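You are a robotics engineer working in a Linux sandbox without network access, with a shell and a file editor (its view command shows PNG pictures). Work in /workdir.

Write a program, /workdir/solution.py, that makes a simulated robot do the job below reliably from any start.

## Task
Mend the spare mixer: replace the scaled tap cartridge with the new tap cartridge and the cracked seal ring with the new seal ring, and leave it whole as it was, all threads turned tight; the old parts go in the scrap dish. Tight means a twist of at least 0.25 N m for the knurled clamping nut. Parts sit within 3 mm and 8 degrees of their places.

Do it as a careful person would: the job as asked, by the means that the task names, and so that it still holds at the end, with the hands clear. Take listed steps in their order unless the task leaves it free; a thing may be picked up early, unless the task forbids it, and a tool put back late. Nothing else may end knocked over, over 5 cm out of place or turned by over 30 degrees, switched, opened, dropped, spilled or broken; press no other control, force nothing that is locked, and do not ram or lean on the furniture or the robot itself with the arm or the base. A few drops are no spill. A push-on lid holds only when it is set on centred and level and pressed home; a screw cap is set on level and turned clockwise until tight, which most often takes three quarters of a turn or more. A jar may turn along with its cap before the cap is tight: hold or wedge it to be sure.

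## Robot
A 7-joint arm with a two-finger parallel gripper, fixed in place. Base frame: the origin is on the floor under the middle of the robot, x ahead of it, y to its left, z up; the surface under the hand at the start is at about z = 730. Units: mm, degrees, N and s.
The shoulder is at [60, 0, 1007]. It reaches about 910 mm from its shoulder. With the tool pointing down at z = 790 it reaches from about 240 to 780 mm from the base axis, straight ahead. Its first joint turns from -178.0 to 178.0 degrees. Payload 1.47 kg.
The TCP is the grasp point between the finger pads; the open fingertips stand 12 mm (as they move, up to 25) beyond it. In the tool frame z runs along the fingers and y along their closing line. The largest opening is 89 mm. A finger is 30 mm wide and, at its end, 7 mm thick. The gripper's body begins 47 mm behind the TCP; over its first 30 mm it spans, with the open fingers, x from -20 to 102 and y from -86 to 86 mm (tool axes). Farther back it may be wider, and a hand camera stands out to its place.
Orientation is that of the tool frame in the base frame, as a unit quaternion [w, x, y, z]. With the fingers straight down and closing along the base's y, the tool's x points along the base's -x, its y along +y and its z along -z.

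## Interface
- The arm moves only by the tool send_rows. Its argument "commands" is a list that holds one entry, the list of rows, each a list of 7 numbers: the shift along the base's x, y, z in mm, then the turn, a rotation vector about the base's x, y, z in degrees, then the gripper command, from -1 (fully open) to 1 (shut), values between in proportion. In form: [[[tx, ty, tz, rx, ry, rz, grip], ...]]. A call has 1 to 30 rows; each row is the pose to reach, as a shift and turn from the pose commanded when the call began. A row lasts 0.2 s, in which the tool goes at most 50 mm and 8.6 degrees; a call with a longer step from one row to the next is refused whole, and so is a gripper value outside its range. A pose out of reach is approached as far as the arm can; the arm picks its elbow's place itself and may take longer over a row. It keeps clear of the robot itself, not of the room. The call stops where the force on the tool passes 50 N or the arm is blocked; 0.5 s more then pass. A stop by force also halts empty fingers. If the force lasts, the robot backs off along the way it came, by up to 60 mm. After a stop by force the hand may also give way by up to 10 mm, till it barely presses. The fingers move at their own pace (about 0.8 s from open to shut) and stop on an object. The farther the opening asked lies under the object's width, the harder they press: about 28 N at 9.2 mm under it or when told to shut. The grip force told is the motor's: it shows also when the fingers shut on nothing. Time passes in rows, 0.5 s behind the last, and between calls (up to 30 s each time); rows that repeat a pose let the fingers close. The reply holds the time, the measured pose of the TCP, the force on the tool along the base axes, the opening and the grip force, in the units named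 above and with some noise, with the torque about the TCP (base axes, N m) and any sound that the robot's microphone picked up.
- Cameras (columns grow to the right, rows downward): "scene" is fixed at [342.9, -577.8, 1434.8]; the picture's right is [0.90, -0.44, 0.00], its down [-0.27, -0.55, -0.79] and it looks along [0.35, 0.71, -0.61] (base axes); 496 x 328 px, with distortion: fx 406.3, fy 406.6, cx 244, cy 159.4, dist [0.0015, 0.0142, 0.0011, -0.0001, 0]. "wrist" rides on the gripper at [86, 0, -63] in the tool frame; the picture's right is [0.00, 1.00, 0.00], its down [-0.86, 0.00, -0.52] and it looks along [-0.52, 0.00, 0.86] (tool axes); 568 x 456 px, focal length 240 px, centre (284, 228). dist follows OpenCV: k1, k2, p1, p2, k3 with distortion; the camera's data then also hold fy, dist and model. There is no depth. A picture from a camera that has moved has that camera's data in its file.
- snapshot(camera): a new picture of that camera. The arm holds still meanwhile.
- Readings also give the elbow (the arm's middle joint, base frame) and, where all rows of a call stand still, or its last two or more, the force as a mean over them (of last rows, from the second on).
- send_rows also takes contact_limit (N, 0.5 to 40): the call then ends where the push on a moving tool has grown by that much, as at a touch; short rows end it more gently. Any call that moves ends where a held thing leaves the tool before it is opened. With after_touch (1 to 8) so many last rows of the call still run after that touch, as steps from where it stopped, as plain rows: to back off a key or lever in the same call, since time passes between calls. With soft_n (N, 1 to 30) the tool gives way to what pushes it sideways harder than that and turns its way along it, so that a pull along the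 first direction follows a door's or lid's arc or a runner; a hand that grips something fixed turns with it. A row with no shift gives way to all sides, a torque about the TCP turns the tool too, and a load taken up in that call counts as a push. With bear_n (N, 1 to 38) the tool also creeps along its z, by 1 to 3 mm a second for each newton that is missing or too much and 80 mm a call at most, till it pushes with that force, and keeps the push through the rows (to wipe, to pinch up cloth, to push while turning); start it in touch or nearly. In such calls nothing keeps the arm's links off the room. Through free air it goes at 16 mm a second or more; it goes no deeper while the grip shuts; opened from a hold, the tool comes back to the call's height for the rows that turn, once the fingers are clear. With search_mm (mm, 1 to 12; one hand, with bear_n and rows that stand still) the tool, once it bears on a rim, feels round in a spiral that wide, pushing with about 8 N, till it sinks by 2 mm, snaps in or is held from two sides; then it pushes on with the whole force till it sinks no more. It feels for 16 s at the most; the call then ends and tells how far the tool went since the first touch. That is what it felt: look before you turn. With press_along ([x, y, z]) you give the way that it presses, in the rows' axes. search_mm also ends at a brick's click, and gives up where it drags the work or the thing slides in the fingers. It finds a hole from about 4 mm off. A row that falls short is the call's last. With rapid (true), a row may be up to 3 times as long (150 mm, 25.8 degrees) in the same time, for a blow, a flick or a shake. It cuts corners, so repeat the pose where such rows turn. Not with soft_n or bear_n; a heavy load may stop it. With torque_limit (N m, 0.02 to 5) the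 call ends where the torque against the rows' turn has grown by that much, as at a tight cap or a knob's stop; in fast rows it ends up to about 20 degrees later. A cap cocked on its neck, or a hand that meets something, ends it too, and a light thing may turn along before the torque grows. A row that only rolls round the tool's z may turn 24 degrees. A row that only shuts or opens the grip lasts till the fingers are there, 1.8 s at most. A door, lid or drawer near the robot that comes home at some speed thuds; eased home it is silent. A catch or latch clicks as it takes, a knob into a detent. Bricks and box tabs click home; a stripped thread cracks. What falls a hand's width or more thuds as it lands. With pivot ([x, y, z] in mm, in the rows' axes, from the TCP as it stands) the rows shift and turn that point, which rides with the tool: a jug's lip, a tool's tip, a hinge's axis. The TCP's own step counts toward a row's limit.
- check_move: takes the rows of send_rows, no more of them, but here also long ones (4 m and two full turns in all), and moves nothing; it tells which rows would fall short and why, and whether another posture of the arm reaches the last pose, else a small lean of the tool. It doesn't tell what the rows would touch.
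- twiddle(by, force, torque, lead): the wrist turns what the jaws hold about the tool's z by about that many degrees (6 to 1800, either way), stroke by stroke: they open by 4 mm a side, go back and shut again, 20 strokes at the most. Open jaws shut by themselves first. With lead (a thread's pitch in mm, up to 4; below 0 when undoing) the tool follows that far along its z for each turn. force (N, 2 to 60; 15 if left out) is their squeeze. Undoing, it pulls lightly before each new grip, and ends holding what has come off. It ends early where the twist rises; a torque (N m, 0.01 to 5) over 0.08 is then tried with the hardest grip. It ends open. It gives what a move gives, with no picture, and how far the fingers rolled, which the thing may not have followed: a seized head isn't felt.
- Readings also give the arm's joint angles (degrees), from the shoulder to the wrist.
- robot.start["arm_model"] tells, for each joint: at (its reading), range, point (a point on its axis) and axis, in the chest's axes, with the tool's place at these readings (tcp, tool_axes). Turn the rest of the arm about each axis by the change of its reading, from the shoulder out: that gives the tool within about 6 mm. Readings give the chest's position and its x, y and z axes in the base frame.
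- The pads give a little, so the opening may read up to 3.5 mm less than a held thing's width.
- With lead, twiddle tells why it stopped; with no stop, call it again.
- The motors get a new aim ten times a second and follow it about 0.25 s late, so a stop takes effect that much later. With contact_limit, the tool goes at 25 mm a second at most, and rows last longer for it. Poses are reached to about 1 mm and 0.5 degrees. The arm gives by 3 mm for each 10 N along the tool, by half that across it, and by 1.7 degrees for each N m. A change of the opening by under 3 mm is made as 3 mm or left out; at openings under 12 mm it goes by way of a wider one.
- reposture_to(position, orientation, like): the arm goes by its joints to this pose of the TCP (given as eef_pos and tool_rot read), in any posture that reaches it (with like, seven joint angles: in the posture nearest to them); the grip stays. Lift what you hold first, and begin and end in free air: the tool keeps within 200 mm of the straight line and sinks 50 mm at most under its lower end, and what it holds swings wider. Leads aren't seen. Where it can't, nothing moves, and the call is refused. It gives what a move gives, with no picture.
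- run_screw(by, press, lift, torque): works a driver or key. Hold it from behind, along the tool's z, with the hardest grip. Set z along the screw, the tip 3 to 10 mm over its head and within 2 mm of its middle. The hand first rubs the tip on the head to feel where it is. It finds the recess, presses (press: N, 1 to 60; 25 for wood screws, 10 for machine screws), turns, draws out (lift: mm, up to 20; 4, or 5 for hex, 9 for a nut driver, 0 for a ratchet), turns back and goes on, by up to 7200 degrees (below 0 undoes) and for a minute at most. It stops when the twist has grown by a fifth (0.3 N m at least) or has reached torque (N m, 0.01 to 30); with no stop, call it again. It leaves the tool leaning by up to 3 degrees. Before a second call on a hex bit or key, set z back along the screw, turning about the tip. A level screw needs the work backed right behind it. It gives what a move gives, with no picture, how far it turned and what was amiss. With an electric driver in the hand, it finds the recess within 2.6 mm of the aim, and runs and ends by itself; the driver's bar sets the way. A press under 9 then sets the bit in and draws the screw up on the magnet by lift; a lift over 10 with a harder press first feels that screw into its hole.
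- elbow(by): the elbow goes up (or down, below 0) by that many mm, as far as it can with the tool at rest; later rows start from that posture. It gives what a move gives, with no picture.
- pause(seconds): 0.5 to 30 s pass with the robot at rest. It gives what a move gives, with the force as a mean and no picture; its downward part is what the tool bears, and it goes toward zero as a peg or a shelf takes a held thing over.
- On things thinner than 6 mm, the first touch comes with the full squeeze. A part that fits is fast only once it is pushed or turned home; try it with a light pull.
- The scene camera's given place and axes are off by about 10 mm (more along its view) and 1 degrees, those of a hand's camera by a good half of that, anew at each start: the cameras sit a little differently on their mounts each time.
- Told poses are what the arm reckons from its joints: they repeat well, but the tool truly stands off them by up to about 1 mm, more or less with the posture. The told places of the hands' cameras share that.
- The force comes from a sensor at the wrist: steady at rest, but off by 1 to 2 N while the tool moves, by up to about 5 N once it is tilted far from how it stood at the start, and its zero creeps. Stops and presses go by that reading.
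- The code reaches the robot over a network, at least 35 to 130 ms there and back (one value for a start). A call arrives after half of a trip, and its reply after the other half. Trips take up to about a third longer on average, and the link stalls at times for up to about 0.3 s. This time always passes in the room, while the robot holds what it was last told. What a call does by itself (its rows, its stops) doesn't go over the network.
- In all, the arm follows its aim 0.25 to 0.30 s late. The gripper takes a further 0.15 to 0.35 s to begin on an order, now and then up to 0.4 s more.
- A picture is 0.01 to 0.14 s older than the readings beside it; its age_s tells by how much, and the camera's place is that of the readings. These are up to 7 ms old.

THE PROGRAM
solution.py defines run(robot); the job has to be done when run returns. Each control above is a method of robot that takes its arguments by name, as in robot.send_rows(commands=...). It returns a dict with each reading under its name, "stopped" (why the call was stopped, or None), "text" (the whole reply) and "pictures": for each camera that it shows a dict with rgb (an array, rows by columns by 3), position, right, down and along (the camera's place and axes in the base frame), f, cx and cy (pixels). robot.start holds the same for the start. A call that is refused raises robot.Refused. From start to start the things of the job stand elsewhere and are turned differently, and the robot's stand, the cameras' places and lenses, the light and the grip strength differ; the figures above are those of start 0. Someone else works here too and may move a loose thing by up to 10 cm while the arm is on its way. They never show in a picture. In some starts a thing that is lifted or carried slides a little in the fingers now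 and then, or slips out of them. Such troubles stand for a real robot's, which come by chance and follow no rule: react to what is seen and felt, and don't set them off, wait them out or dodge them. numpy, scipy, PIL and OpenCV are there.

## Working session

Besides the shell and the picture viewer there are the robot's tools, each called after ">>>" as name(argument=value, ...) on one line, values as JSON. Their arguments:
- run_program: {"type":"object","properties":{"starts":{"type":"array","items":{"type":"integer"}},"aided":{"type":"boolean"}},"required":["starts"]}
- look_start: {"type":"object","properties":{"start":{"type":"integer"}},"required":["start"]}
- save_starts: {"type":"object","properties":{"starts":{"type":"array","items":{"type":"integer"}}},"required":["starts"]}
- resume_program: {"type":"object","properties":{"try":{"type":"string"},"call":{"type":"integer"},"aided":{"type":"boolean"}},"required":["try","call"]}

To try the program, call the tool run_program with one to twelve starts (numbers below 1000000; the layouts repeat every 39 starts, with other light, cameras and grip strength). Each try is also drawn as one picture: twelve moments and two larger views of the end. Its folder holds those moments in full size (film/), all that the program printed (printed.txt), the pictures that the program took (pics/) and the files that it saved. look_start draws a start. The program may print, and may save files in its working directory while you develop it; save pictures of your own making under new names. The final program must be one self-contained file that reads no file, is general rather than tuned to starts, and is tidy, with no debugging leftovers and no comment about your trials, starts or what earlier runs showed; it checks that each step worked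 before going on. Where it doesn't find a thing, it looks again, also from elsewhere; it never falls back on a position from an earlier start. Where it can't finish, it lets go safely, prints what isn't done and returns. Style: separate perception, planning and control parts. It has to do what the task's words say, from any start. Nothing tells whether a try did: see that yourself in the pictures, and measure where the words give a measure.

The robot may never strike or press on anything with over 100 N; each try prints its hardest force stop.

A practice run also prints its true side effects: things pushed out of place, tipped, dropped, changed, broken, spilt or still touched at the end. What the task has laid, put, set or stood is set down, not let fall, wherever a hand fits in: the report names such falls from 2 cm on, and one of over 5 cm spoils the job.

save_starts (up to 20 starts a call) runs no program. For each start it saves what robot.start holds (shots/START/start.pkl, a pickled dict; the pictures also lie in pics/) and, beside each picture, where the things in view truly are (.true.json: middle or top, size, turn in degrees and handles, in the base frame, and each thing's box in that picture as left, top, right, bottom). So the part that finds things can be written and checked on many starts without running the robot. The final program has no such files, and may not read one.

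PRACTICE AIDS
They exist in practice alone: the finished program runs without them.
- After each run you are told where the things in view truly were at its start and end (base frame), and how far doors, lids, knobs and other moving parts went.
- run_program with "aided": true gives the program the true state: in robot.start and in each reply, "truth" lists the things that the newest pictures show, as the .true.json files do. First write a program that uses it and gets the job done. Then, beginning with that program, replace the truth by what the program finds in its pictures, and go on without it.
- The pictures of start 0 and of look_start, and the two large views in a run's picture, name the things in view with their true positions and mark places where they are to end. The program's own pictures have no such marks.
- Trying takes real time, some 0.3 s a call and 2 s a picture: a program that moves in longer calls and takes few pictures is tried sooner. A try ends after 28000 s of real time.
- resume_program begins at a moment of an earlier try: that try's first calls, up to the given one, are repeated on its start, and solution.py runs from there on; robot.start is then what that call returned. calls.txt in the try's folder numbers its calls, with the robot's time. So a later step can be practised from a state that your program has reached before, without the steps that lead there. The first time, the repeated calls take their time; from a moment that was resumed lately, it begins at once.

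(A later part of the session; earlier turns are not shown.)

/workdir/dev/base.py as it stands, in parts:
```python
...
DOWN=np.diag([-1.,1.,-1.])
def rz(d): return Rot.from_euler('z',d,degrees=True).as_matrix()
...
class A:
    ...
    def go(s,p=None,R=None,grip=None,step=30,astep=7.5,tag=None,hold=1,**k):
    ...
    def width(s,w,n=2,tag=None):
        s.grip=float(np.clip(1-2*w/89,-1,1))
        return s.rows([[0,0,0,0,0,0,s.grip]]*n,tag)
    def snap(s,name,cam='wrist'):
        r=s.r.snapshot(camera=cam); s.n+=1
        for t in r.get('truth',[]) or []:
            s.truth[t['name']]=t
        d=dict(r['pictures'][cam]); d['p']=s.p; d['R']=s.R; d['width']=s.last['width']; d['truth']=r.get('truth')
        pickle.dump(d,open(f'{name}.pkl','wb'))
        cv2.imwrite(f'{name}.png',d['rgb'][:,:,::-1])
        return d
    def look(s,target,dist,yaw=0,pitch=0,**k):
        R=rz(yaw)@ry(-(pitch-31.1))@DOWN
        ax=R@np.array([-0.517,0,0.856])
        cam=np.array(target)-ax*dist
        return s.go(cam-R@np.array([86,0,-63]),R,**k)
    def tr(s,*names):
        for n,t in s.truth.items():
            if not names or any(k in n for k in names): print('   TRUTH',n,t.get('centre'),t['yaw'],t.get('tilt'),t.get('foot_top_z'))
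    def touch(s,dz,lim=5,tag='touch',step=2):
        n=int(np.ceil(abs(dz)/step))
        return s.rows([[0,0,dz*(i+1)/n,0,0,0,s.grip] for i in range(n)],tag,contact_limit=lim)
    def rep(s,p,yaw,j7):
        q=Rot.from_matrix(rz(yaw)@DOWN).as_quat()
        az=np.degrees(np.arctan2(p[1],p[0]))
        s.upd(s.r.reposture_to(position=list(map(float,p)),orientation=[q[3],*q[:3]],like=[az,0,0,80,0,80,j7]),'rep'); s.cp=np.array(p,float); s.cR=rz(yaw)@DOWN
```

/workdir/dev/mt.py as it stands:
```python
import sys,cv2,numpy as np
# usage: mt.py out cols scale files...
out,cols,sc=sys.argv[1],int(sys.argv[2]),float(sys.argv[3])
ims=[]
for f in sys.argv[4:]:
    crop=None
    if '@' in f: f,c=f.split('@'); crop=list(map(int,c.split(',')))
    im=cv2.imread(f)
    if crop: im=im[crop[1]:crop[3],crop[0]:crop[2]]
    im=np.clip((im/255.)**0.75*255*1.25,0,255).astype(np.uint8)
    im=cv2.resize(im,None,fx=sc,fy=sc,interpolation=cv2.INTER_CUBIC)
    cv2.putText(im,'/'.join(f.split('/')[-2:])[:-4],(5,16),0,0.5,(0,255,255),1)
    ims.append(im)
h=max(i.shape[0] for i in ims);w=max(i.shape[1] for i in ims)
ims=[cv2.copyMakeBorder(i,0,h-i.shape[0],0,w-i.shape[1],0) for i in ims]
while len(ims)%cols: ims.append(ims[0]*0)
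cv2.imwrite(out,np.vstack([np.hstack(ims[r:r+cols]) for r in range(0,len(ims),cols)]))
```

```bash
cd /workdir; d=$(ls -d runs/* | tail -1); echo $d; cut -c1-260 $d/printed.txt | head -50
```

```text
runs/027_start1
[5 grip] p=[613.5   8.1 873.6] y=-49.9 F=[ 2.8  2.2 -0.2] Tz=-0.01 w=46.8 g=28 j7=-100 
[6 do] p=[613.7   6.4 872.4] y=40.2 F=[ 1.4 -1.8 -0.3] Tz=0.02 w=46.8 g=27 j7=148 
   TRUTH knurled clamping nut [615.0, 8.0, 856.0] -7.0 0 [844.0, 867.0]
[-0.08, 0.1, 0.02]
[10 grip] p=[613.7   8.2 873.4] y=-49.7 F=[ 2.4  2.5 -0.3] Tz=0.0 w=46.8 g=27 j7=-101 
[11 do] p=[613.7   6.4 871.9] y=39.9 F=[ 1.5 -1.7 -0.3] Tz=0.03 w=46.4 g=27 j7=148 
   TRUTH knurled clamping nut [615.0, 8.0, 855.0] 84.0 0 [843.0, 866.0]
[-0.04, 0.1, 0.03]
[15 grip] p=[613.8   8.2 871.4] y=-49.9 F=[ 3.1  2.3 -0.4] Tz=-0.02 w=46.8 g=28 j7=-101 
[16 do] p=[613.4   6.1 870.3] y=39.8 F=[ 2.3 -1.3 -0.3] Tz=-0.04 w=46.4 g=28 j7=148 
   TRUTH knurled clamping nut [615.0, 8.0, 853.0] 174.0 0 [842.0, 865.0]
[-0.37, -0.29, -0.04]
[20 grip] p=[613.7   8.3 870.7] y=-49.8 F=[ 2.7  2.6 -0.4] Tz=0.05 w=46.4 g=28 j7=-100 
[21 do] p=[613.4   6.2 869.4] y=39.9 F=[ 2.9 -1.9  0.2] Tz=-0.03 w=46.4 g=28 j7=148 
   TRUTH knurled clamping nut [615.0, 8.0, 852.0] -96.0 0 [841.0, 864.0]
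[0.25, 0.55, -0.03]
[25 grip] p=[613.6   8.3 869.5] y=-49.9 F=[ 3.5  3.4 -0.3] Tz=-0.03 w=46.4 g=28 j7=-100 
[26 do] p=[613.8   8.6 869.4] y=-66.3 F=[1.5 2.5 0.8] Tz=-0.27 w=46.4 g=28 j7=-86 stopped in row 4: the torque grew by the amount asked
   TRUTH knurled clamping nut [615.0, 8.0, 852.0] -112.0 0 [841.0, 864.0]
[-0.33, 0.68, -0.27]
time_s: 352.9
eef_pos: [613.8, 8.6, 869.4]
tool_rot: [0.0, 0.545, 0.839, 0.001]
contact_force: [0.8, 1.6, 1.2]
mean force: [1.0, 1.97, 0.4]
wrist_torque: [-0.28, 0.7, -0.19]
width: 46.4
gripper_force: 28.1
joint angles: [-52.4, 41.9, 66.0, 102.5, -42.4, 64.7, -86.0]
elbow: [226.8, -137.9, 1211.0]
chest position: [-0.0, -0.0, 1007.1]
chest axes: [[1.0, 0.0, 0.0], [0.0, 1.0, 0.0], [0.0, 0.0, 1.0]]
[28 more] p=[613.9   8.7 869.3] y=-69.1 F=[ 2.   2.1 -0.3] Tz=-0.02 w=46.4 g=28 j7=-83 stopped in row 3: the torque grew by the amount asked
[0.11, -0.38, -0.02]
   TRUTH knurled clamping nut [615.0, 8.0, 852.0] -114.0 0 [841.0, 864.0]
[30 more] p=[613.9   8.7 869.3] y=-70.3 F=[ 1.7  2.1 -0.3] Tz=-0.26 w=46.4 g=27 j7=-82 stopped in row 3: the torque grew by the amount asked
[0.09, -0.39, -0.26]
   TRUTH knurled clamping nut [615.0, 8.0, 852.0] -115.0 0 [841.0, 864.0]
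[32 more] p=[613.9   9.  869.2] y=-71.4 F=[2.  1.1 0.2] Tz=-0.2 w=46.4 g=28 j7=-81 stopped in row 3: the torque grew by the amount asked
[-0.15, 0.7, -0.2]
   TRUTH knurled clamping nut [615.0, 8.0, 852.0] -116.0 0 [841.0, 864.0]
[36 back] p=[614.9   7.8 964.4] y=-90.3 F=[ 0.5  0.3 -0.5] Tz=0.01 w=62.0 g=0 j7=-68 
[40 dome] p=[430.6  59.7 758.2] y=-89.5 F=[0.6 0.7 0. ] Tz=0.01 w=52.6 g=28 j7=-56 
   TRUTH dome cover [431.0, 60.0, 751.0] -90.0 0 [730.0, 771.0]
   TRUTH dome cover [615.0, 8.0, 913.0] -90.0 0 [892.0, 933.0]
[46 touch] p=[615.2   7.  875.2] y=-89.5 F=[ 0.6  0.6 -0.6] Tz=0.01 w=52.6 g=28 j7=-68 
   TRUTH dome cover [615.0, 7.0, 867.0] -90.0 0 [847.0, 888.0]
[48 touch] p=[614.9   7.4 863.4] y=-89.5 F=[0.4 0.6 0. ] Tz=0.01 w=52.6 g=28 j7=-67 stopped in row 14: the force on the tool changed by as much as was asked
   TRUTH dome cover [615.0, 8.0, 856.0] -90.0 0 [835.0, 876.0]
[50 touch] p=[615.    7.3 863.4] y=-89.5 F=[0.1 0.3 0.5] Tz=0.01 w=52.6 g=28 j7=-67 stopped in row 6: the force on the tool changed by as much as was asked
```

```bash
cd /workdir; tail -2 runs/027_start1/calls.txt; cat > dev/e20.py <<'E'
def run(robot):
    a=A(robot,1); a.snap('z','scene'); T=a.truth
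    mx,my=615,7.5
    R=rz(-90)@DOWN
    a.width(70); a.go([mx,my,965],R); a.snap('h00')
    x,y=431,-60
    a.go([x,y,965],R); a.width(66); a.go([x,y,820]); a.snap('h0'); a.go([x,y,756]); a.width(0,tag='handle'); a.snap('h1'); a.tr('handle')
    a.go([x,y,965]); a.go([mx,my,965]); a.go([mx,my,925],rz(-95)@DOWN); a.snap('h2'); a.tr('handle')
    a.touch(-30,4,step=1); a.snap('h3'); a.tr('handle')
    for i in range(4):
        r=a.touch(-20,(8,16,24,32)[i],step=1); a.snap(f'h{4+i}'); a.tr('handle')
        if 'snap' in r['text']: break
    a.width(66); a.go([mx,my,980]); a.snap('h9'); a.tr('handle')
E
cat dev/base.py dev/e20.py > solution.py
```

```text
234 392.6 s send_rows
235 392.7 s snapshot
```

>>> resume_program(try="runs/027_start1", call=234, aided=true)

```text
start 1: the program ran to its end; ended at 433 s after 28 calls; force stops 0; side effects: none; picture: runs/028_start1/film.png
truly, at the start (base frame, mm): new tap cartridge middle [714.0, 239.0, 764.0], turned -175.0 degrees; new seal ring middle [506.0, 96.0, 734.0], turned 70.0 degrees; dome cover middle [615.0, 8.0, 854.0], turned -90.0 degrees; tap handle middle [615.0, -31.0, 889.0], turned -90.0 degrees; scrap dish top [632.0, -182.0, 734.0], turned -67.0 degrees
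truly, at the end (base frame, mm): dome cover middle [615.0, 8.0, 854.0], turned -90.0 degrees; tap handle middle [611.0, -31.0, 889.0], turned -95.0 degrees; scaled tap cartridge middle [500.0, -200.0, 764.0], turned -91.0 degrees; cracked seal ring middle [499.0, -199.0, 734.0], turned -89.0 degrees; scrap dish top [632.0, -182.0, 734.0], turned -67.0 degrees; scrap dish middle [632.0, -182.0, 744.0], turned -67.0 degrees; tap leaflet middle [862.0, -129.0, 863.0], turned -88.0 degrees
[10 handle] p=[431.3 -60.1 755.5] y=-90.1 F=[ 0.6  0.5 -0.4] Tz=0.01 w=44.1 g=28 j7=-75 
   TRUTH tap handle [431.0, -99.0, 743.0] -90.0 0 [730.0, 756.0]
   TRUTH tap handle [611.0, -31.0, 912.0] -95.0 0 [899.0, 925.0]
[16 touch] p=[614.7   7.6 913.2] y=-95.1 F=[-0.5  0.6 -0.5] Tz=0.02 w=44.1 g=28 j7=-65 stopped in row 14: the force on the tool changed by as much as was asked
   TRUTH tap handle [611.0, -31.0, 901.0] -95.0 0 [888.0, 914.0]
[18 touch] p=[614.4   7.6 902.6] y=-95.1 F=[0.4 0.2 0.1] Tz=0.02 w=44.1 g=28 j7=-64 stopped in row 17: the force on the tool changed by as much as was asked
   TRUTH tap handle [611.0, -31.0, 890.0] -95.0 0 [877.0, 903.0]
[20 touch] p=[614.5   7.7 902.6] y=-94.9 F=[0.2 0.1 0. ] Tz=0.02 w=44.1 g=28 j7=-64 stopped in row 10: the force on the tool changed by as much as was asked
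   TRUTH tap handle [611.0, -31.0, 890.0] -95.0 0 [877.0, 903.0]
[22 touch] p=[614.5   7.7 902.5] y=-95.1 F=[-0.7 -0.2  1.3] Tz=0.02 w=44.1 g=28 j7=-64 stopped in row 14: the force on the tool changed by as much as was asked
   TRUTH tap handle [611.0, -31.0, 890.0] -95.0 0 [877.0, 903.0]
[24 touch] p=[614.8   8.6 894.2] y=-94.9 F=[-10.6  -0.1  22. ] Tz=0.0 w=44.1 g=27 j7=-64 heard: snap
   TRUTH tap handle [611.0, -31.0, 889.0] -95.0 0 [876.0, 902.0]
   TRUTH tap handle [611.0, -31.0, 889.0] -95.0 0 [876.0, 902.0]
```

```bash
cd /workdir; d=$(ls -d runs/* | tail -1); echo $d;  python3 dev/mt.py tmp/m.png 3 1.0 $d/{h00,h0,h1,h2,h3,h9}.png
```

```text
runs/028_start1
```

View /workdir/tmp/m.png

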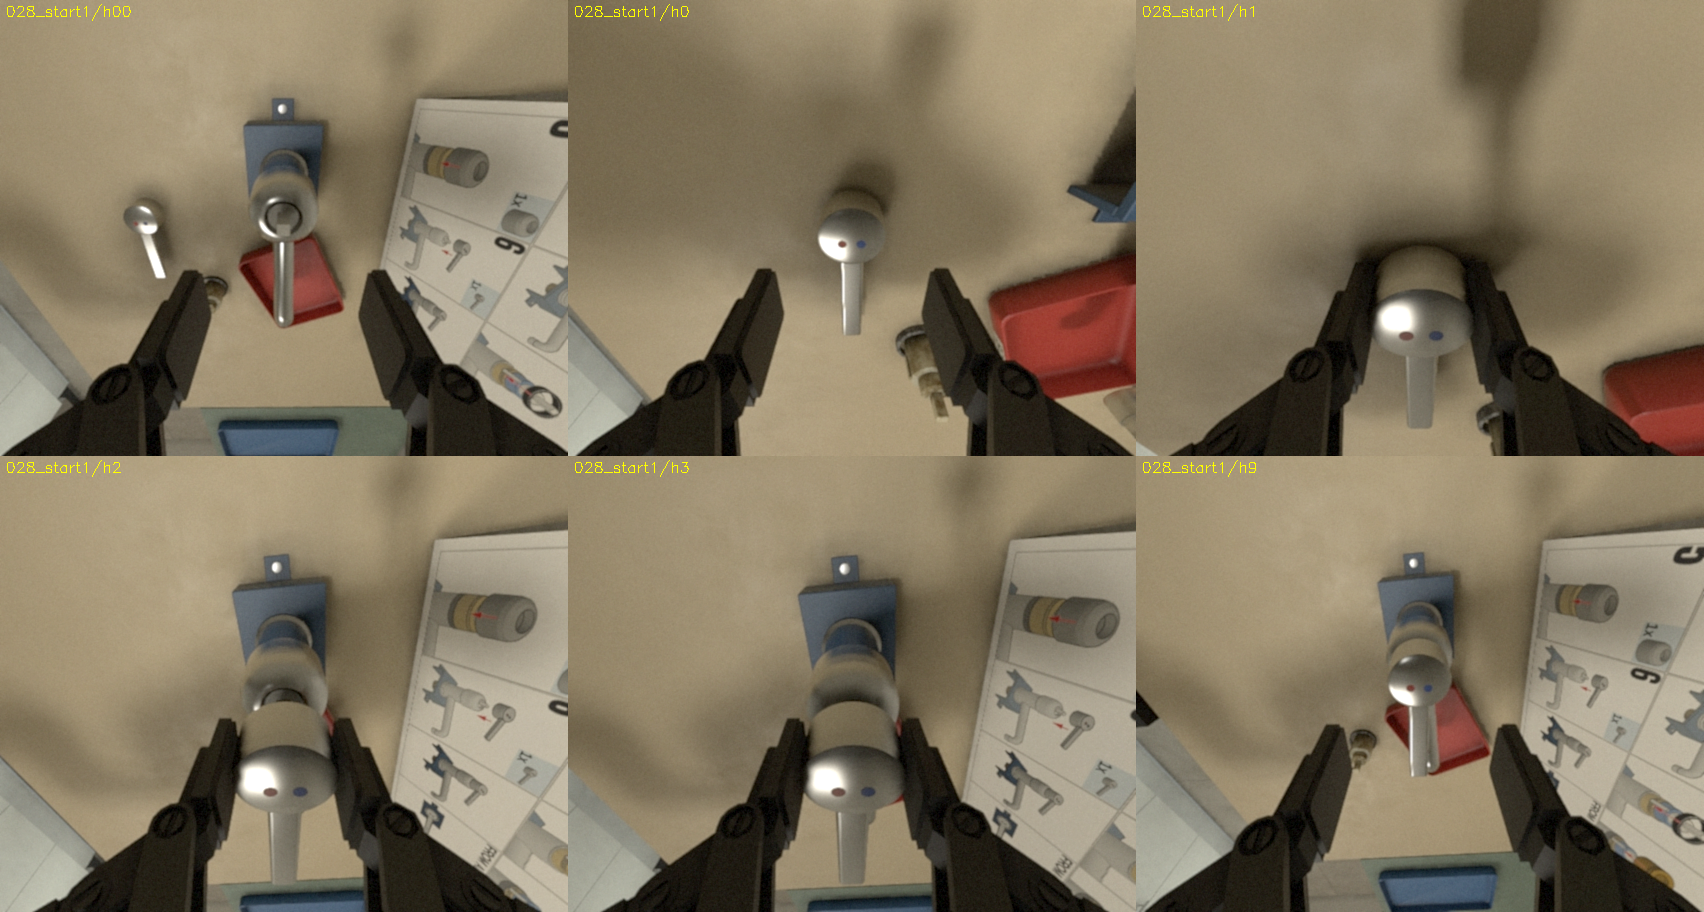

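```bash
cd /workdir; python3 - <<'E'
import cv2,numpy as np,json,pickle
ims=[]
for s in range(0,20):
    ims.append(cv2.resize(cv2.imread(f'shots/{s}/pics/000_wrist.png'),None,fx=0.68,fy=0.68,interpolation=cv2.INTER_AREA)); cv2.putText(ims[-1],str(s),(5,18),0,0.6,(0,255,255),2)
cv2.imwrite('tmp/m.png',np.vstack([np.hstack(ims[i:i+5]) for i in range(0,20,5)]))
for s in range(39):
    T={}
    for c in ('wrist','scene'):
        for t in json.load(open(f'shots/{s}/pics/000_{c}.true.json'))['things']: T[t['name']]=t
    st=pickle.load(open(f'shots/{s}/start.pkl','rb'))
    def f(n):
        t=T.get(n)
        return '   -   ' if not t else '%4d,%4d,%4d'%(*t.get('centre',t.get('top'))[:2],t['yaw'])
    w=st['pictures']['wrist']; sc=st['pictures']['scene']
    print(s,'mix',f('dome cover'),'cart',f('new tap cartridge'),'ring',f('new seal ring'),'dish',f('scrap dish'),'card',f('tap leaflet'),'eef',np.round(st['eef_pos']),'j7 %d'%st['joint angles'][6],round(w['f']),w['rgb'].shape[:2],int(w['rgb'].mean()),np.round(sc['position']))
E
```

```text
0 mix  665,  58, -90 cart  674, 258,  98 ring  471,  36,  53 dish  706,-168, -92 card    -    eef [ 445. -138. 1169.] j7 155 240 (456, 568) 61 [ 343. -578. 1435.]
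1 mix  615,   8, -90 cart  714, 239,-175 ring  506,  96,  70 dish  632,-182, -67 card    -    eef [ 334. -229. 1174.] j7 141 240 (456, 568) 60 [ 229. -730. 1837.]
2 mix  615,  58, -90 cart  726, 219,-176 ring  470, 222, -30 dish  630,-181,-123 card    -    eef [ 382.   87. 1080.] j7 -142 240 (456, 568) 90 [ -58. -765. 1587.]
3 mix  615,   8, -90 cart  673, -97,  35 ring  739, 206,  57 dish  521,-218, -65 card    -    eef [ 363.  147. 1129.] j7 -137 240 (456, 568) 74 [  93. -506. 1499.]
4 mix  715,  58, -90 cart  520,  18,   2 ring  674, 190,  96 dish  673,-128, -66 card    -    eef [ 418. -129. 1073.] j7 127 240 (456, 568) 64 [ 195. -629. 1385.]
5 mix  715,  58, -90 cart  742, 158, -40 ring  479, 154,-160 dish  702,-299, -83 card    -    eef [ 392. -252. 1067.] j7 142 240 (456, 568) 66 [ 194.  485. 1374.]
6 mix  440,-500,-135 cart  357,-355, 110 ring  433,-589, 129 dish  251,-622,-107 card    -    eef [ 411. -141. 1114.] j7 154 240 (456, 568) 66 [-538. -680. 1752.]
7 mix  665, 107, -90 cart  516, 390,  -7 ring  539, 132,  90 dish  660,-136, -62 card    -    eef [ 391.   18. 1154.] j7 -138 240 (456, 568) 67 [ 197.  527. 1676.]
8 mix  615, 108, -90 cart  746, 312, -19 ring  412, 171,  35 dish  549,-189, -65 card    -    eef [ 353. -254. 1152.] j7 139 240 (456, 568) 60 [-439. -898. 1795.]
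9 mix  665, 158, -90 cart  772, 412,  -4 ring  647, 351,  38 dish  642, -55,-109 card    -    eef [ 312.  -75. 1163.] j7 127 240 (456, 568) 73 [ 353. -438. 1524.]
10 mix  715, 108, -90 cart  807,  90, -32 ring  754, 205, 171 dish  679,-132, -88 card    -    eef [ 391.  -27. 1133.] j7 -149 240 (456, 568) 66 [ 358. -384. 1588.]
11 mix  615,  58, -90 cart  647, 206, 153 ring  559, 196,-133 dish  500,-234,-122 card    -    eef [ 389. -257. 1149.] j7 142 240 (456, 568) 63 [  57. -968. 1516.]
12 mix  615,  57, -90 cart  503,  97, -45 ring  605, 166, -57 dish  633,-156, -68 card    -    eef [ 391.    8. 1155.] j7 -139 240 (456, 568) 61 [ 146. -961. 1557.]
13 mix  615,  58, -90 cart  523, 268,   6 ring  521,  97, 177 dish  609,-200,-122 card    -    eef [ 371.   56. 1079.] j7 -137 240 (456, 568) 71 [ 199.  473. 1593.]
14 mix  665,  58, -90 cart  579,  96, -59 ring  741,  40, -86 dish  673,-163,-111 card    -    eef [ 382.   88. 1107.] j7 -135 240 (456, 568) 65 [ 110. -781. 1726.]
15 mix  715,  58, -90 cart  615, 132, -10 ring  788, 157,-140 dish  616,-185, -52 card    -    eef [ 406.  -49. 1131.] j7 134 240 (456, 568) 66 [ 299.  427. 1549.]
16 mix  665, 158, -90 cart  710,  22,  47 ring  499, 294, 169 dish  550,-128, -54 card    -    eef [ 400.  233. 1167.] j7 -144 240 (456, 568) 61 [ -62. -700. 1673.]
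17 mix  615, -42, -90 cart  602, 104,  37 ring  413,  -3,  76 dish  481,-257,-110 card    -    eef [ 367.  283. 1134.] j7 -137 240 (456, 568) 86 [ -256. -1089.  1884.]
18 mix  615,   8, -90 cart  606, 197,  48 ring  543, -41,   9 dish  532,-202, -63 card    -    eef [ 355.  -73. 1168.] j7 128 240 (456, 568) 55 [ 253. -514. 1527.]
19 mix  715,   8, -90 cart  673, 102,  74 ring  552,  19,  45 dish  733,-305,-108 card    -    eef [ 388.   53. 1169.] j7 -140 240 (456, 568) 68 [ 438. -828. 1372.]
20 mix  615, 108, -90 cart  586, -10,   7 ring  679, 194, -10 dish  513,-185, -65 card    -    eef [ 369.  129. 1107.] j7 -138 240 (456, 568) 73 [  34. -684. 1824.]
21 mix  665, 108, -90 cart  678, 256, -91 ring  588, 128,-146 dish  566,-169,-119 card    -    eef [ 302.  104. 1172.] j7 -138 240 (456, 568) 79 [ 101. -600. 1834.]
22 mix  715,  58, -90 cart  565, -42,   8 ring  684,-108, 150 dish  696,-257, -91 card    -    eef [ 385.  -71. 1114.] j7 159 240 (456, 568) 67 [ 193. -655. 1419.]
23 mix  615, 158, -90 cart  616, 309,  61 ring  469, 280, -79 dish  552, -47, -73 card    -    eef [ 372.  121. 1115.] j7 -139 240 (456, 568) 71 [ 129. -479. 1872.]
24 mix  615,   8, -90 cart  459, 102, 127 ring  555, 231, 136 dish  616,-257, -78 card    -    eef [ 378.  103. 1156.] j7 -135 240 (456, 568) 58 [-212. -787. 1643.]
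25 mix  615, -43, -90 cart  716,  85,-133 ring  608, 111, -93 dish  489,-302,-100 card    -    eef [ 371. -160. 1081.] j7 150 240 (456, 568) 71 [ 204. -545. 1590.]
26 mix  615,   7, -90 cart  607, 269,  46 ring  752, 167, 146 dish  617,-253,-130 card    -    eef [ 429. -249. 1160.] j7 145 240 (456, 568) 66 [ 262. -713. 1359.]
27 mix  615,  57, -90 cart  686,  -3,-124 ring  481, 152, -21 dish  503,-219, -94 card    -    eef [ 359.  292. 1095.] j7 -135 240 (456, 568) 60 [ 122. -395. 1601.]
28 mix  715,  58, -90 cart  694, 270,  38 ring  636,   6, 111 dish  700,-193,-127 card    -    eef [ 378.  -71. 1157.] j7 131 240 (456, 568) 65 [ 438. -700. 1384.]
29 mix  665,   8, -90 cart  586,-108,-120 ring  465,  53, 176 dish  655,-251,-126 card    -    eef [ 388.  124. 1123.] j7 -141 240 (456, 568) 60 [ 141. -594. 1421.]
30 mix  615, -92, -90 cart  427, 128, 115 ring  706, -88,-137 dish  618,-270,-113 card    -    eef [ 450.  248. 1116.] j7 -147 240 (456, 568) 68 [ 193. -630. 1563.]
31 mix  665, 108, -90 cart  596,  93,  15 ring  652, 314,-121 dish  630,-161, -86 card    -    eef [ 367. -120. 1162.] j7 128 240 (456, 568) 57 [ 283.  569. 1547.]
32 mix  665, 108, -90 cart  721,  53, -54 ring  756, 127, -33 dish  634,-247,-119 card    -    eef [ 362.  393. 1106.] j7 -127 240 (456, 568) 72 [ 304. -675. 1430.]
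33 mix  665,  57, -90 cart  720, 298,  69 ring  676, 203,-155 dish  595,-178, -98 card    -    eef [ 391.  -16. 1104.] j7 -140 240 (456, 568) 70 [ 263.  450. 1606.]
34 mix  665, 108, -90 cart  743,  68, 166 ring  628, 282, 148 dish  627,-106,-114 card    -    eef [ 307.  223. 1152.] j7 -137 240 (456, 568) 73 [ 162. -514. 1417.]
35 mix  665, -43, -90 cart  613, 142, -52 ring  724,  33, -30 dish  551,-245, -85 card    -    eef [ 356.  296. 1110.] j7 -135 240 (456, 568) 61 [ 453. -677. 1482.]
36 mix  615,   7, -90 cart  442, 132,  80 ring  463, -17, -46 dish  705,-292, -93 card    -    eef [ 371.  276. 1102.] j7 -138 240 (456, 568) 60 [  22. -704. 1419.]
37 mix  665,  58, -90 cart  426,  39,  84 ring  755, 250,  49 dish  547,-201,-129 card    -    eef [ 358.  -74. 1092.] j7 109 240 (456, 568) 77 [ 204. -549. 1580.]
38 mix  665, 108, -90 cart  619, 362,  44 ring  779, 199, 107 dish  561, -76, -96 card    -    eef [ 399.  208. 1066.] j7 -142 240 (456, 568) 61 [ 422. -348. 1600.]
```

View /workdir/tmp/m.png

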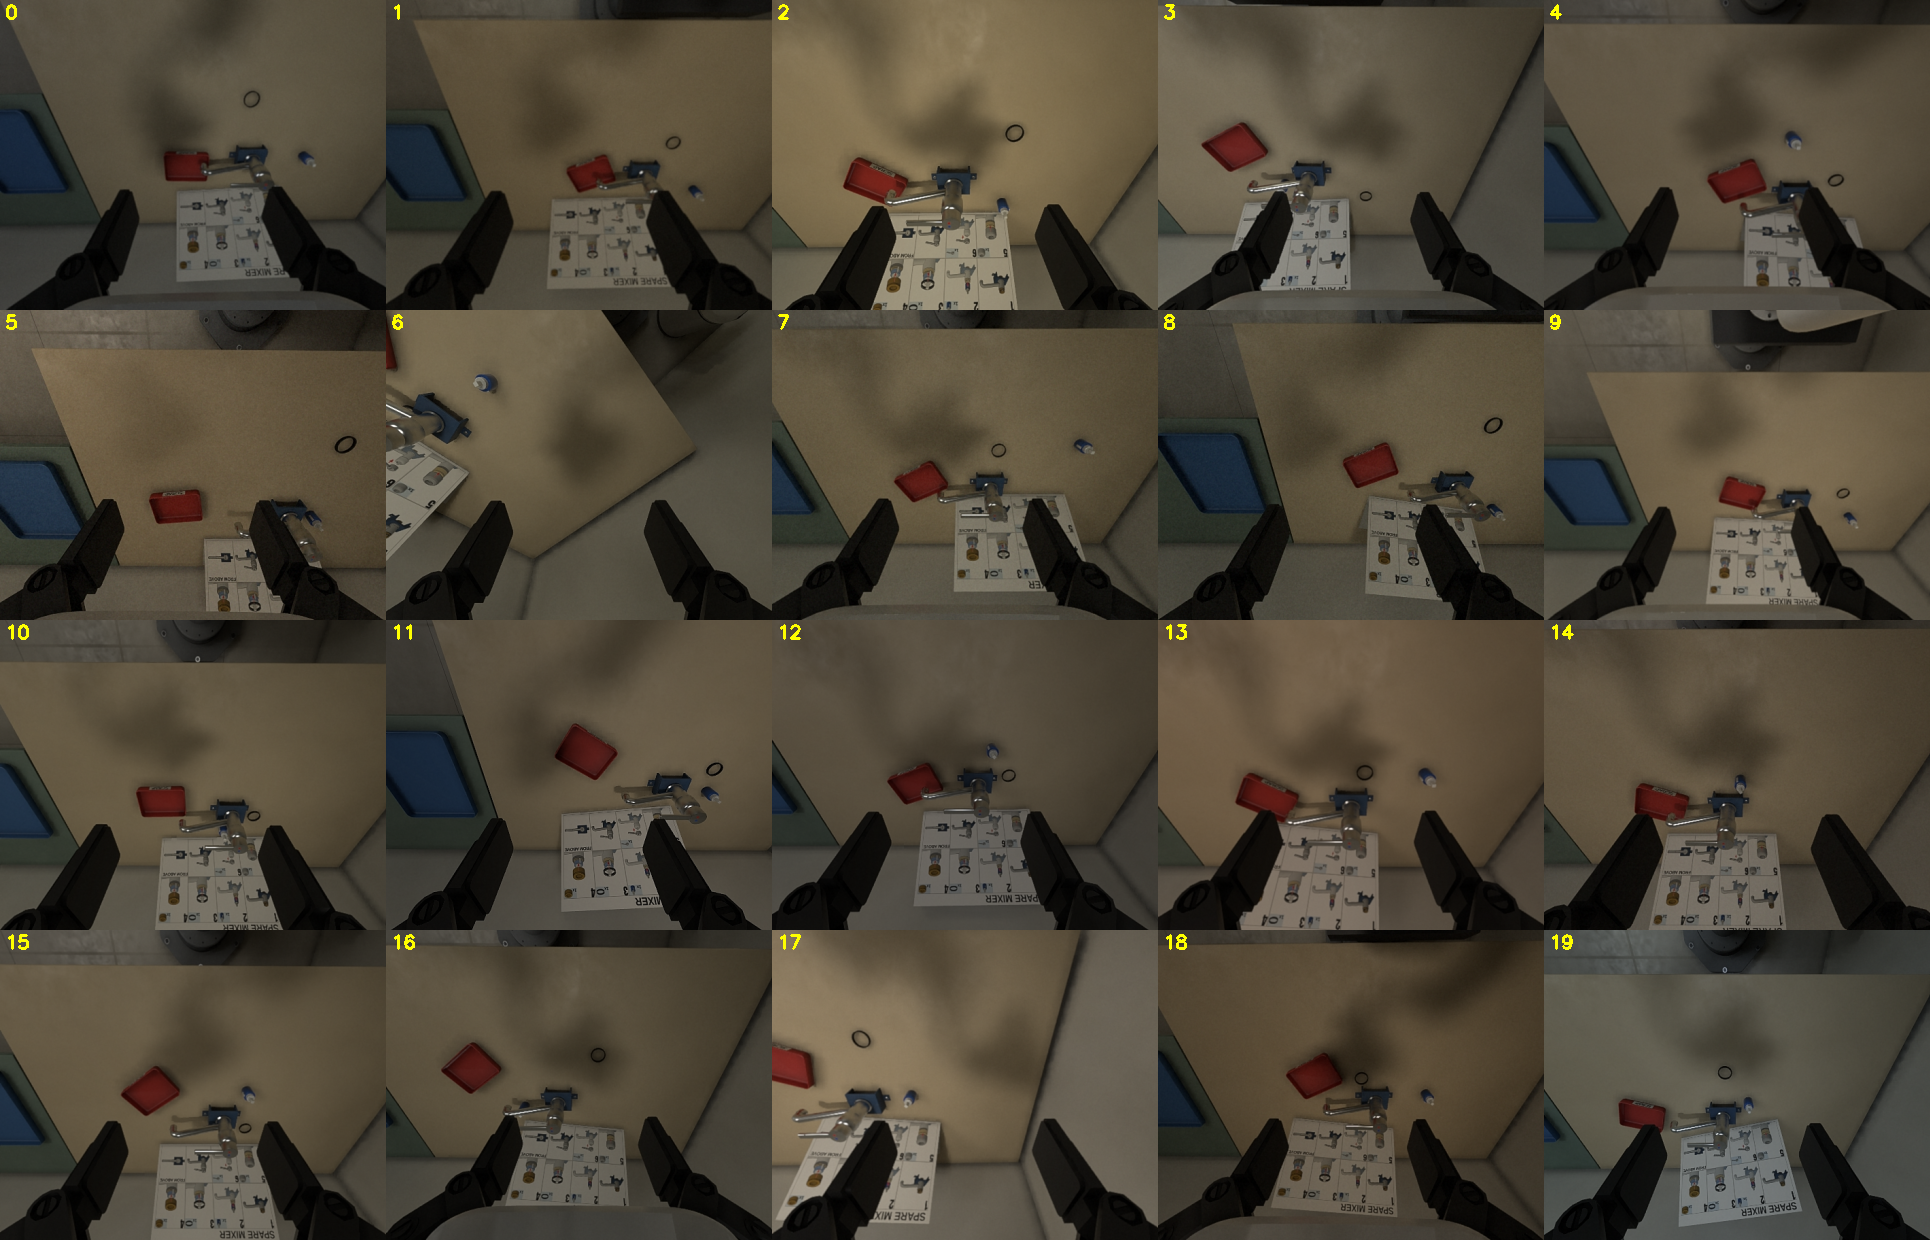

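```bash
cd /workdir; python3 - <<'E'
import pickle,json,numpy as np
for s in (0,6):
    st=pickle.load(open(f'shots/{s}/start.pkl','rb'))
    print(st.keys()); 
    m=st['arm_model']
    print(json.dumps(m)[:2500]); print(st['text'][:1500])
    print({k:v for k,v in st['pictures']['scene'].items() if k!='rgb'}); print({k:v for k,v in st['pictures']['wrist'].items() if k!='rgb'})
E
grep -h "commanded" runs/*/printed.txt | sed 's/.*stopped/stopped/' | cut -c1-250| sort | uniq | head -5; ls runs/028_start1/pics | head -5; cat runs/028_start1/pics/$(ls runs/028_start1/pics | grep json | head -1)
```

```text
dict_keys(['stopped', 'text', 'time_s', 'eef_pos', 'tool_rot', 'contact_force', 'wrist_torque', 'width', 'gripper_force', 'joint angles', 'elbow', 'chest position', 'chest axes', 'pictures', 'arm_model'])
{"at": [-52.19, -11.57, 27.46, 94.2, 5.33, 96.15, 155.29], "range": [[-175.0, 175.0], [-116.0, 118.0], [-175.0, 175.0], [-3.0, 181.0], [-175.0, 175.0], [-95.0, 178.0], [-175.0, 175.0]], "point": [[60.0, 0.0, 0.0], [60.0, 0.0, 0.0], [24.0, 46.4, 287.0], [71.1, 25.2, 296.4], [376.2, -106.9, 409.3], [376.2, -106.9, 409.3], [445.2, -138.5, 312.2]], "axis": [[0.0, 0.0, 1.0], [0.7901, 0.613, 0.0], [-0.1229, 0.1585, 0.9797], [0.4242, 0.9009, -0.0925], [0.9038, -0.4147, 0.1057], [0.417, 0.9089, -0.0001], [-0.0014, 0.0005, -1.0]], "slides": [false, false, false, false, false, false, false], "tcp": [444.9, -138.4, 162.4], "tool_axes": [[-1.0, -0.0011, 0.0014], [-0.0011, 1.0, 0.0005], [-0.0014, 0.0005, -1.0]]}
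time_s: 0.0
eef_pos: [445.3, -138.3, 1169.2]
tool_rot: [-0.001, -0.001, 1.0, 0.0]
contact_force: [0.0, 0.0, 0.0]
wrist_torque: [0.0, 0.0, 0.0]
width: 88.8
gripper_force: 0.0
joint angles: [-52.2, -11.6, 27.5, 94.2, 5.3, 96.2, 155.3]
elbow: [71.2, 24.8, 1303.0]
chest position: [0.0, -0.0, 1006.9]
chest axes: [[1.0, 0.0004, 0.0], [-0.0004, 1.0, 0.0], [0.0, 0.0, 1.0]]
{'position': array([ 342.9, -577.8, 1434.8]), 'right': array([ 0.8989, -0.4381,  0.    ]), 'down': array([-0.2661, -0.5461, -0.7943]), 'along': array([ 0.348 ,  0.714 , -0.6075]), 'f': 406.3, 'cx': 244.0, 'cy': 159.4, 'fy': 406.6, 'dist': array([ 0.0015,  0.0142,  0.0011, -0.0001,  0.    ]), 'model': 'radial', 'age_s': 0.06}
{'position': array([ 358.5, -138.4, 1232.7]), 'right': array([-2.e-03,  1.e+00, -7.e-04]), 'down': array([0.8557, 0.002 , 0.5176]), 'along': array([ 5.176e-01,  5.000e-04, -8.557e-01]), 'f': 240.0, 'cx': 284.0, 'cy': 228.0, 'age_s': 0.031}
dict_keys(['stopped', 'text', 'time_s', 'eef_pos', 'tool_rot', 'contact_force', 'wrist_torque', 'width', 'gripper_force', 'joint angles', 'elbow', 'chest position', 'chest axes', 'pictures', 'arm_model'])
{"at": [-35.56, -19.04, 11.0, 111.53, 3.55, 87.24, 154.67], "range": [[-175.0, 175.0], [-116.0, 118.0], [-175.0, 175.0], [-3.0, 181.0], [-175.0, 175.0], [-95.0, 178.0], [-175.0, 175.0]], "point": [[60.0, 0.0, 0.0], [60.0, 0.0, 0.0], [-17.8, 55.6, 277.0], [27.7, 35.4, 293.8], [342.4, -108.2, 354.3], [342.4, -108.2, 354.3], [411.0, -140.7, 257.2]], "axis": [[0.0, 0.0, 1.0], [0.5815, 0.8135, 0.0], [-0.2654, 0.1897, 0.9453], [0.4241, 0.9035, -0.0622], [0.9028, -0.4272, -0.049], [0.4277, 0.9039, -0.0004], [-0.001, 0.0, -1.0]], "slides": [false, false, false, false, false, false, false], "tcp": [410.9, -140.7, 107.4], "tool_axes": [[-1.0, -0.0002, 0.001], [-0.0002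, 1.0, 0.0], [-0.001, 0.0, -1.0]]}
time_s: 0.0
eef_pos: [410.9, -140.7, 1114.3]
tool_rot: [-0.001, 0.0, 1.0, 0.0]
contact_force: [0.0, 0.0, 0.0]
wrist_torque: [0.0, 0.0, 0.0]
width: 88.8
gripper_force: 0.0
joint angles: [-35.6, -19.0, 11.0, 111.5, 3.6, 87.2, 154.7]
elbow: [27.9, 35.0, 1301.1]
chest position: [0.0, 0.0, 1007.1]
chest axes: [[1.0, 0.0, 0.0], [0.0, 1.0, 0.0], [0.0, 0.0, 1.0]]
{'position': array([-537.9, -679.6, 1752.3]), 'right': array([ 0.2672, -0.9636,  0.    ]), 'down': array([-0.6459, -0.1791, -0.7421]), 'along': array([ 0.7151,  0.1983, -0.6703]), 'f': 446.4, 'cx': 244.0, 'cy': 159.4, 'fy': 446.9, 'dist': array([ 0.0015,  0.0142,  0.0011, -0.0001,  0.    ]), 'model': 'radial', 'age_s': 0.018}
{'position': array([ 324.4, -141. , 1177.5]), 'right': array([-5.0e-04,  1.0e+00,  1.2e-03]), 'down': array([ 8.562e-01, -2.000e-04,  5.166e-01]), 'along': array([ 0.5166,  0.0013, -0.8562]), 'f': 240.0, 'cx': 284.0, 'cy': 228.0, 'age_s': 0.018}
stopped in row 11: the force on the tool changed by as much as was asked; the commanded pose now lies on the row's line, as far along as the tool got
stopped in row 13: the force on the tool changed by as much as was asked; the commanded pose now lies on the row's line, as far along as the tool got
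stopped in row 14: the force on the tool changed by as much as was asked; the commanded pose now lies on the row's line, as far along as the tool got
stopped in row 15: the force on the tool changed by as much as was asked; the commanded pose now lies on the row's line, as far along as the tool got
stopped in row 20: the force on the tool changed by as much as was asked; the commanded pose now lies on the row's line, as far along as the tool got
287_scene.json
287_scene.png
290_wrist.json
290_wrist.png
294_wrist.json
{"position": [229.3, -729.7, 1837.1], "right": [0.8391, -0.544, 0.0], "down": [-0.4078, -0.629, -0.6618], "along": [0.36, 0.5553, -0.7496], "f": 446.4, "cx": 244.0, "cy": 159.4, "fy": 446.9, "dist": [0.0015, 0.0142, 0.0011, -0.0001, 0], "model": "radial", "age_s": 0.05}
```

```bash
cd /workdir; python3 - <<'E'
import cv2,numpy as np
ims=[]
for s in (2,5,6,9,13,17,22,30,38):
    im=cv2.imread(f'shots/{s}/pics/000_scene.png'); im=np.clip((im/255.)**0.75*255*1.25,0,255).astype(np.uint8)
    ims.append(cv2.resize(im,(620,410),interpolation=cv2.INTER_CUBIC)); cv2.putText(ims[-1],str(s),(5,18),0,0.6,(0,255,255),2)
cv2.imwrite('tmp/m.png',np.vstack([np.hstack(ims[i:i+3]) for i in range(0,9,3)]))
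E
```

```text
(no output)
```

View /workdir/tmp/m.png

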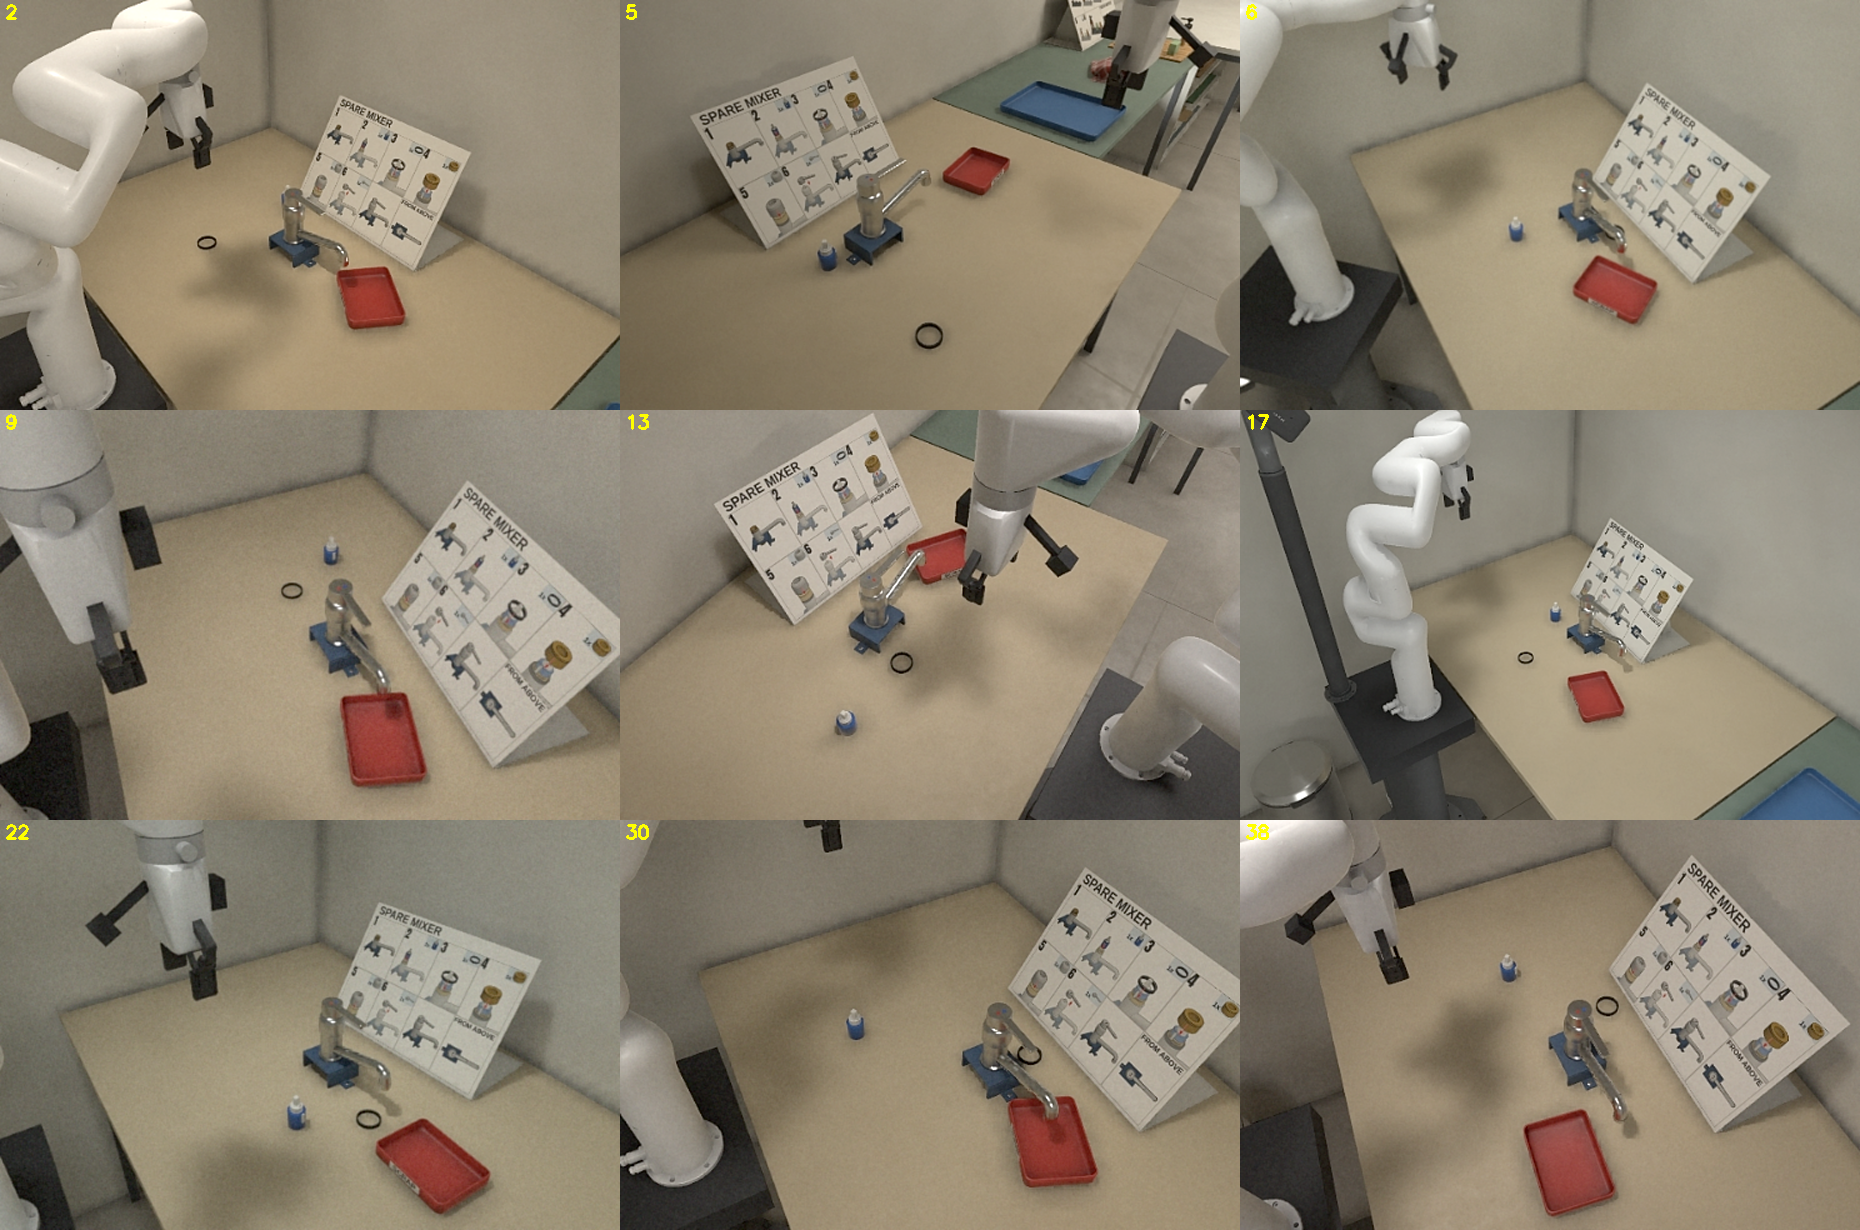

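```bash
cd /workdir; cat > dev/e21.py <<'E'
def run(robot):
    a=A(robot); T=a.truth
    mx,my=T['dome cover']['centre'][:2]
    a.rep([mx-100,my,1080],-90,-90)
    k=0
    def view(t,d,yaw,pitch):
        nonlocal k
        a.look(t,d,yaw,pitch); a.snap(f'v{k:02d}'); k+=1
    M=[mx,my,820]
    view([mx-40,my-40,730],480,-50,25)
    view(M,260,-50,31); view(M,260,-90,31); view(M,260,-90,60); view(M,220,-90,10)
    view(M,260,-135,31); view(M,240,-180,20); view(M,260,-225,31); view(M,260,-270,31); view(M,260,-310,31)
    view([mx,my-60,820],280,-320,62); view([mx,my-60,820],280,-320,20)
    a.go([mx-100,my,1050]); a.go(None,rz(-220)@DOWN); a.go(None,rz(-90)@DOWN)
    c=T['new tap cartridge']['centre']; a.go([c[0]-40,c[1],1000]);
    for yaw,p,d in ((-40,31,220),(-40,40,150),(-90,40,150),(-140,40,150)): view(c,d,yaw,p)
    a.go([*a.cp[:2],1000])
    c=T['scrap dish']['top']; a.go([c[0]-40,c[1],1000],rz(-90)@DOWN)
    for yaw,p,d in ((-60,31,300),(-130,20,300),(-240,31,300)): view(c,d,yaw,p)
    a.tr()
E
cat dev/base.py dev/e21.py > solution.py
```

```text
(no output)
```

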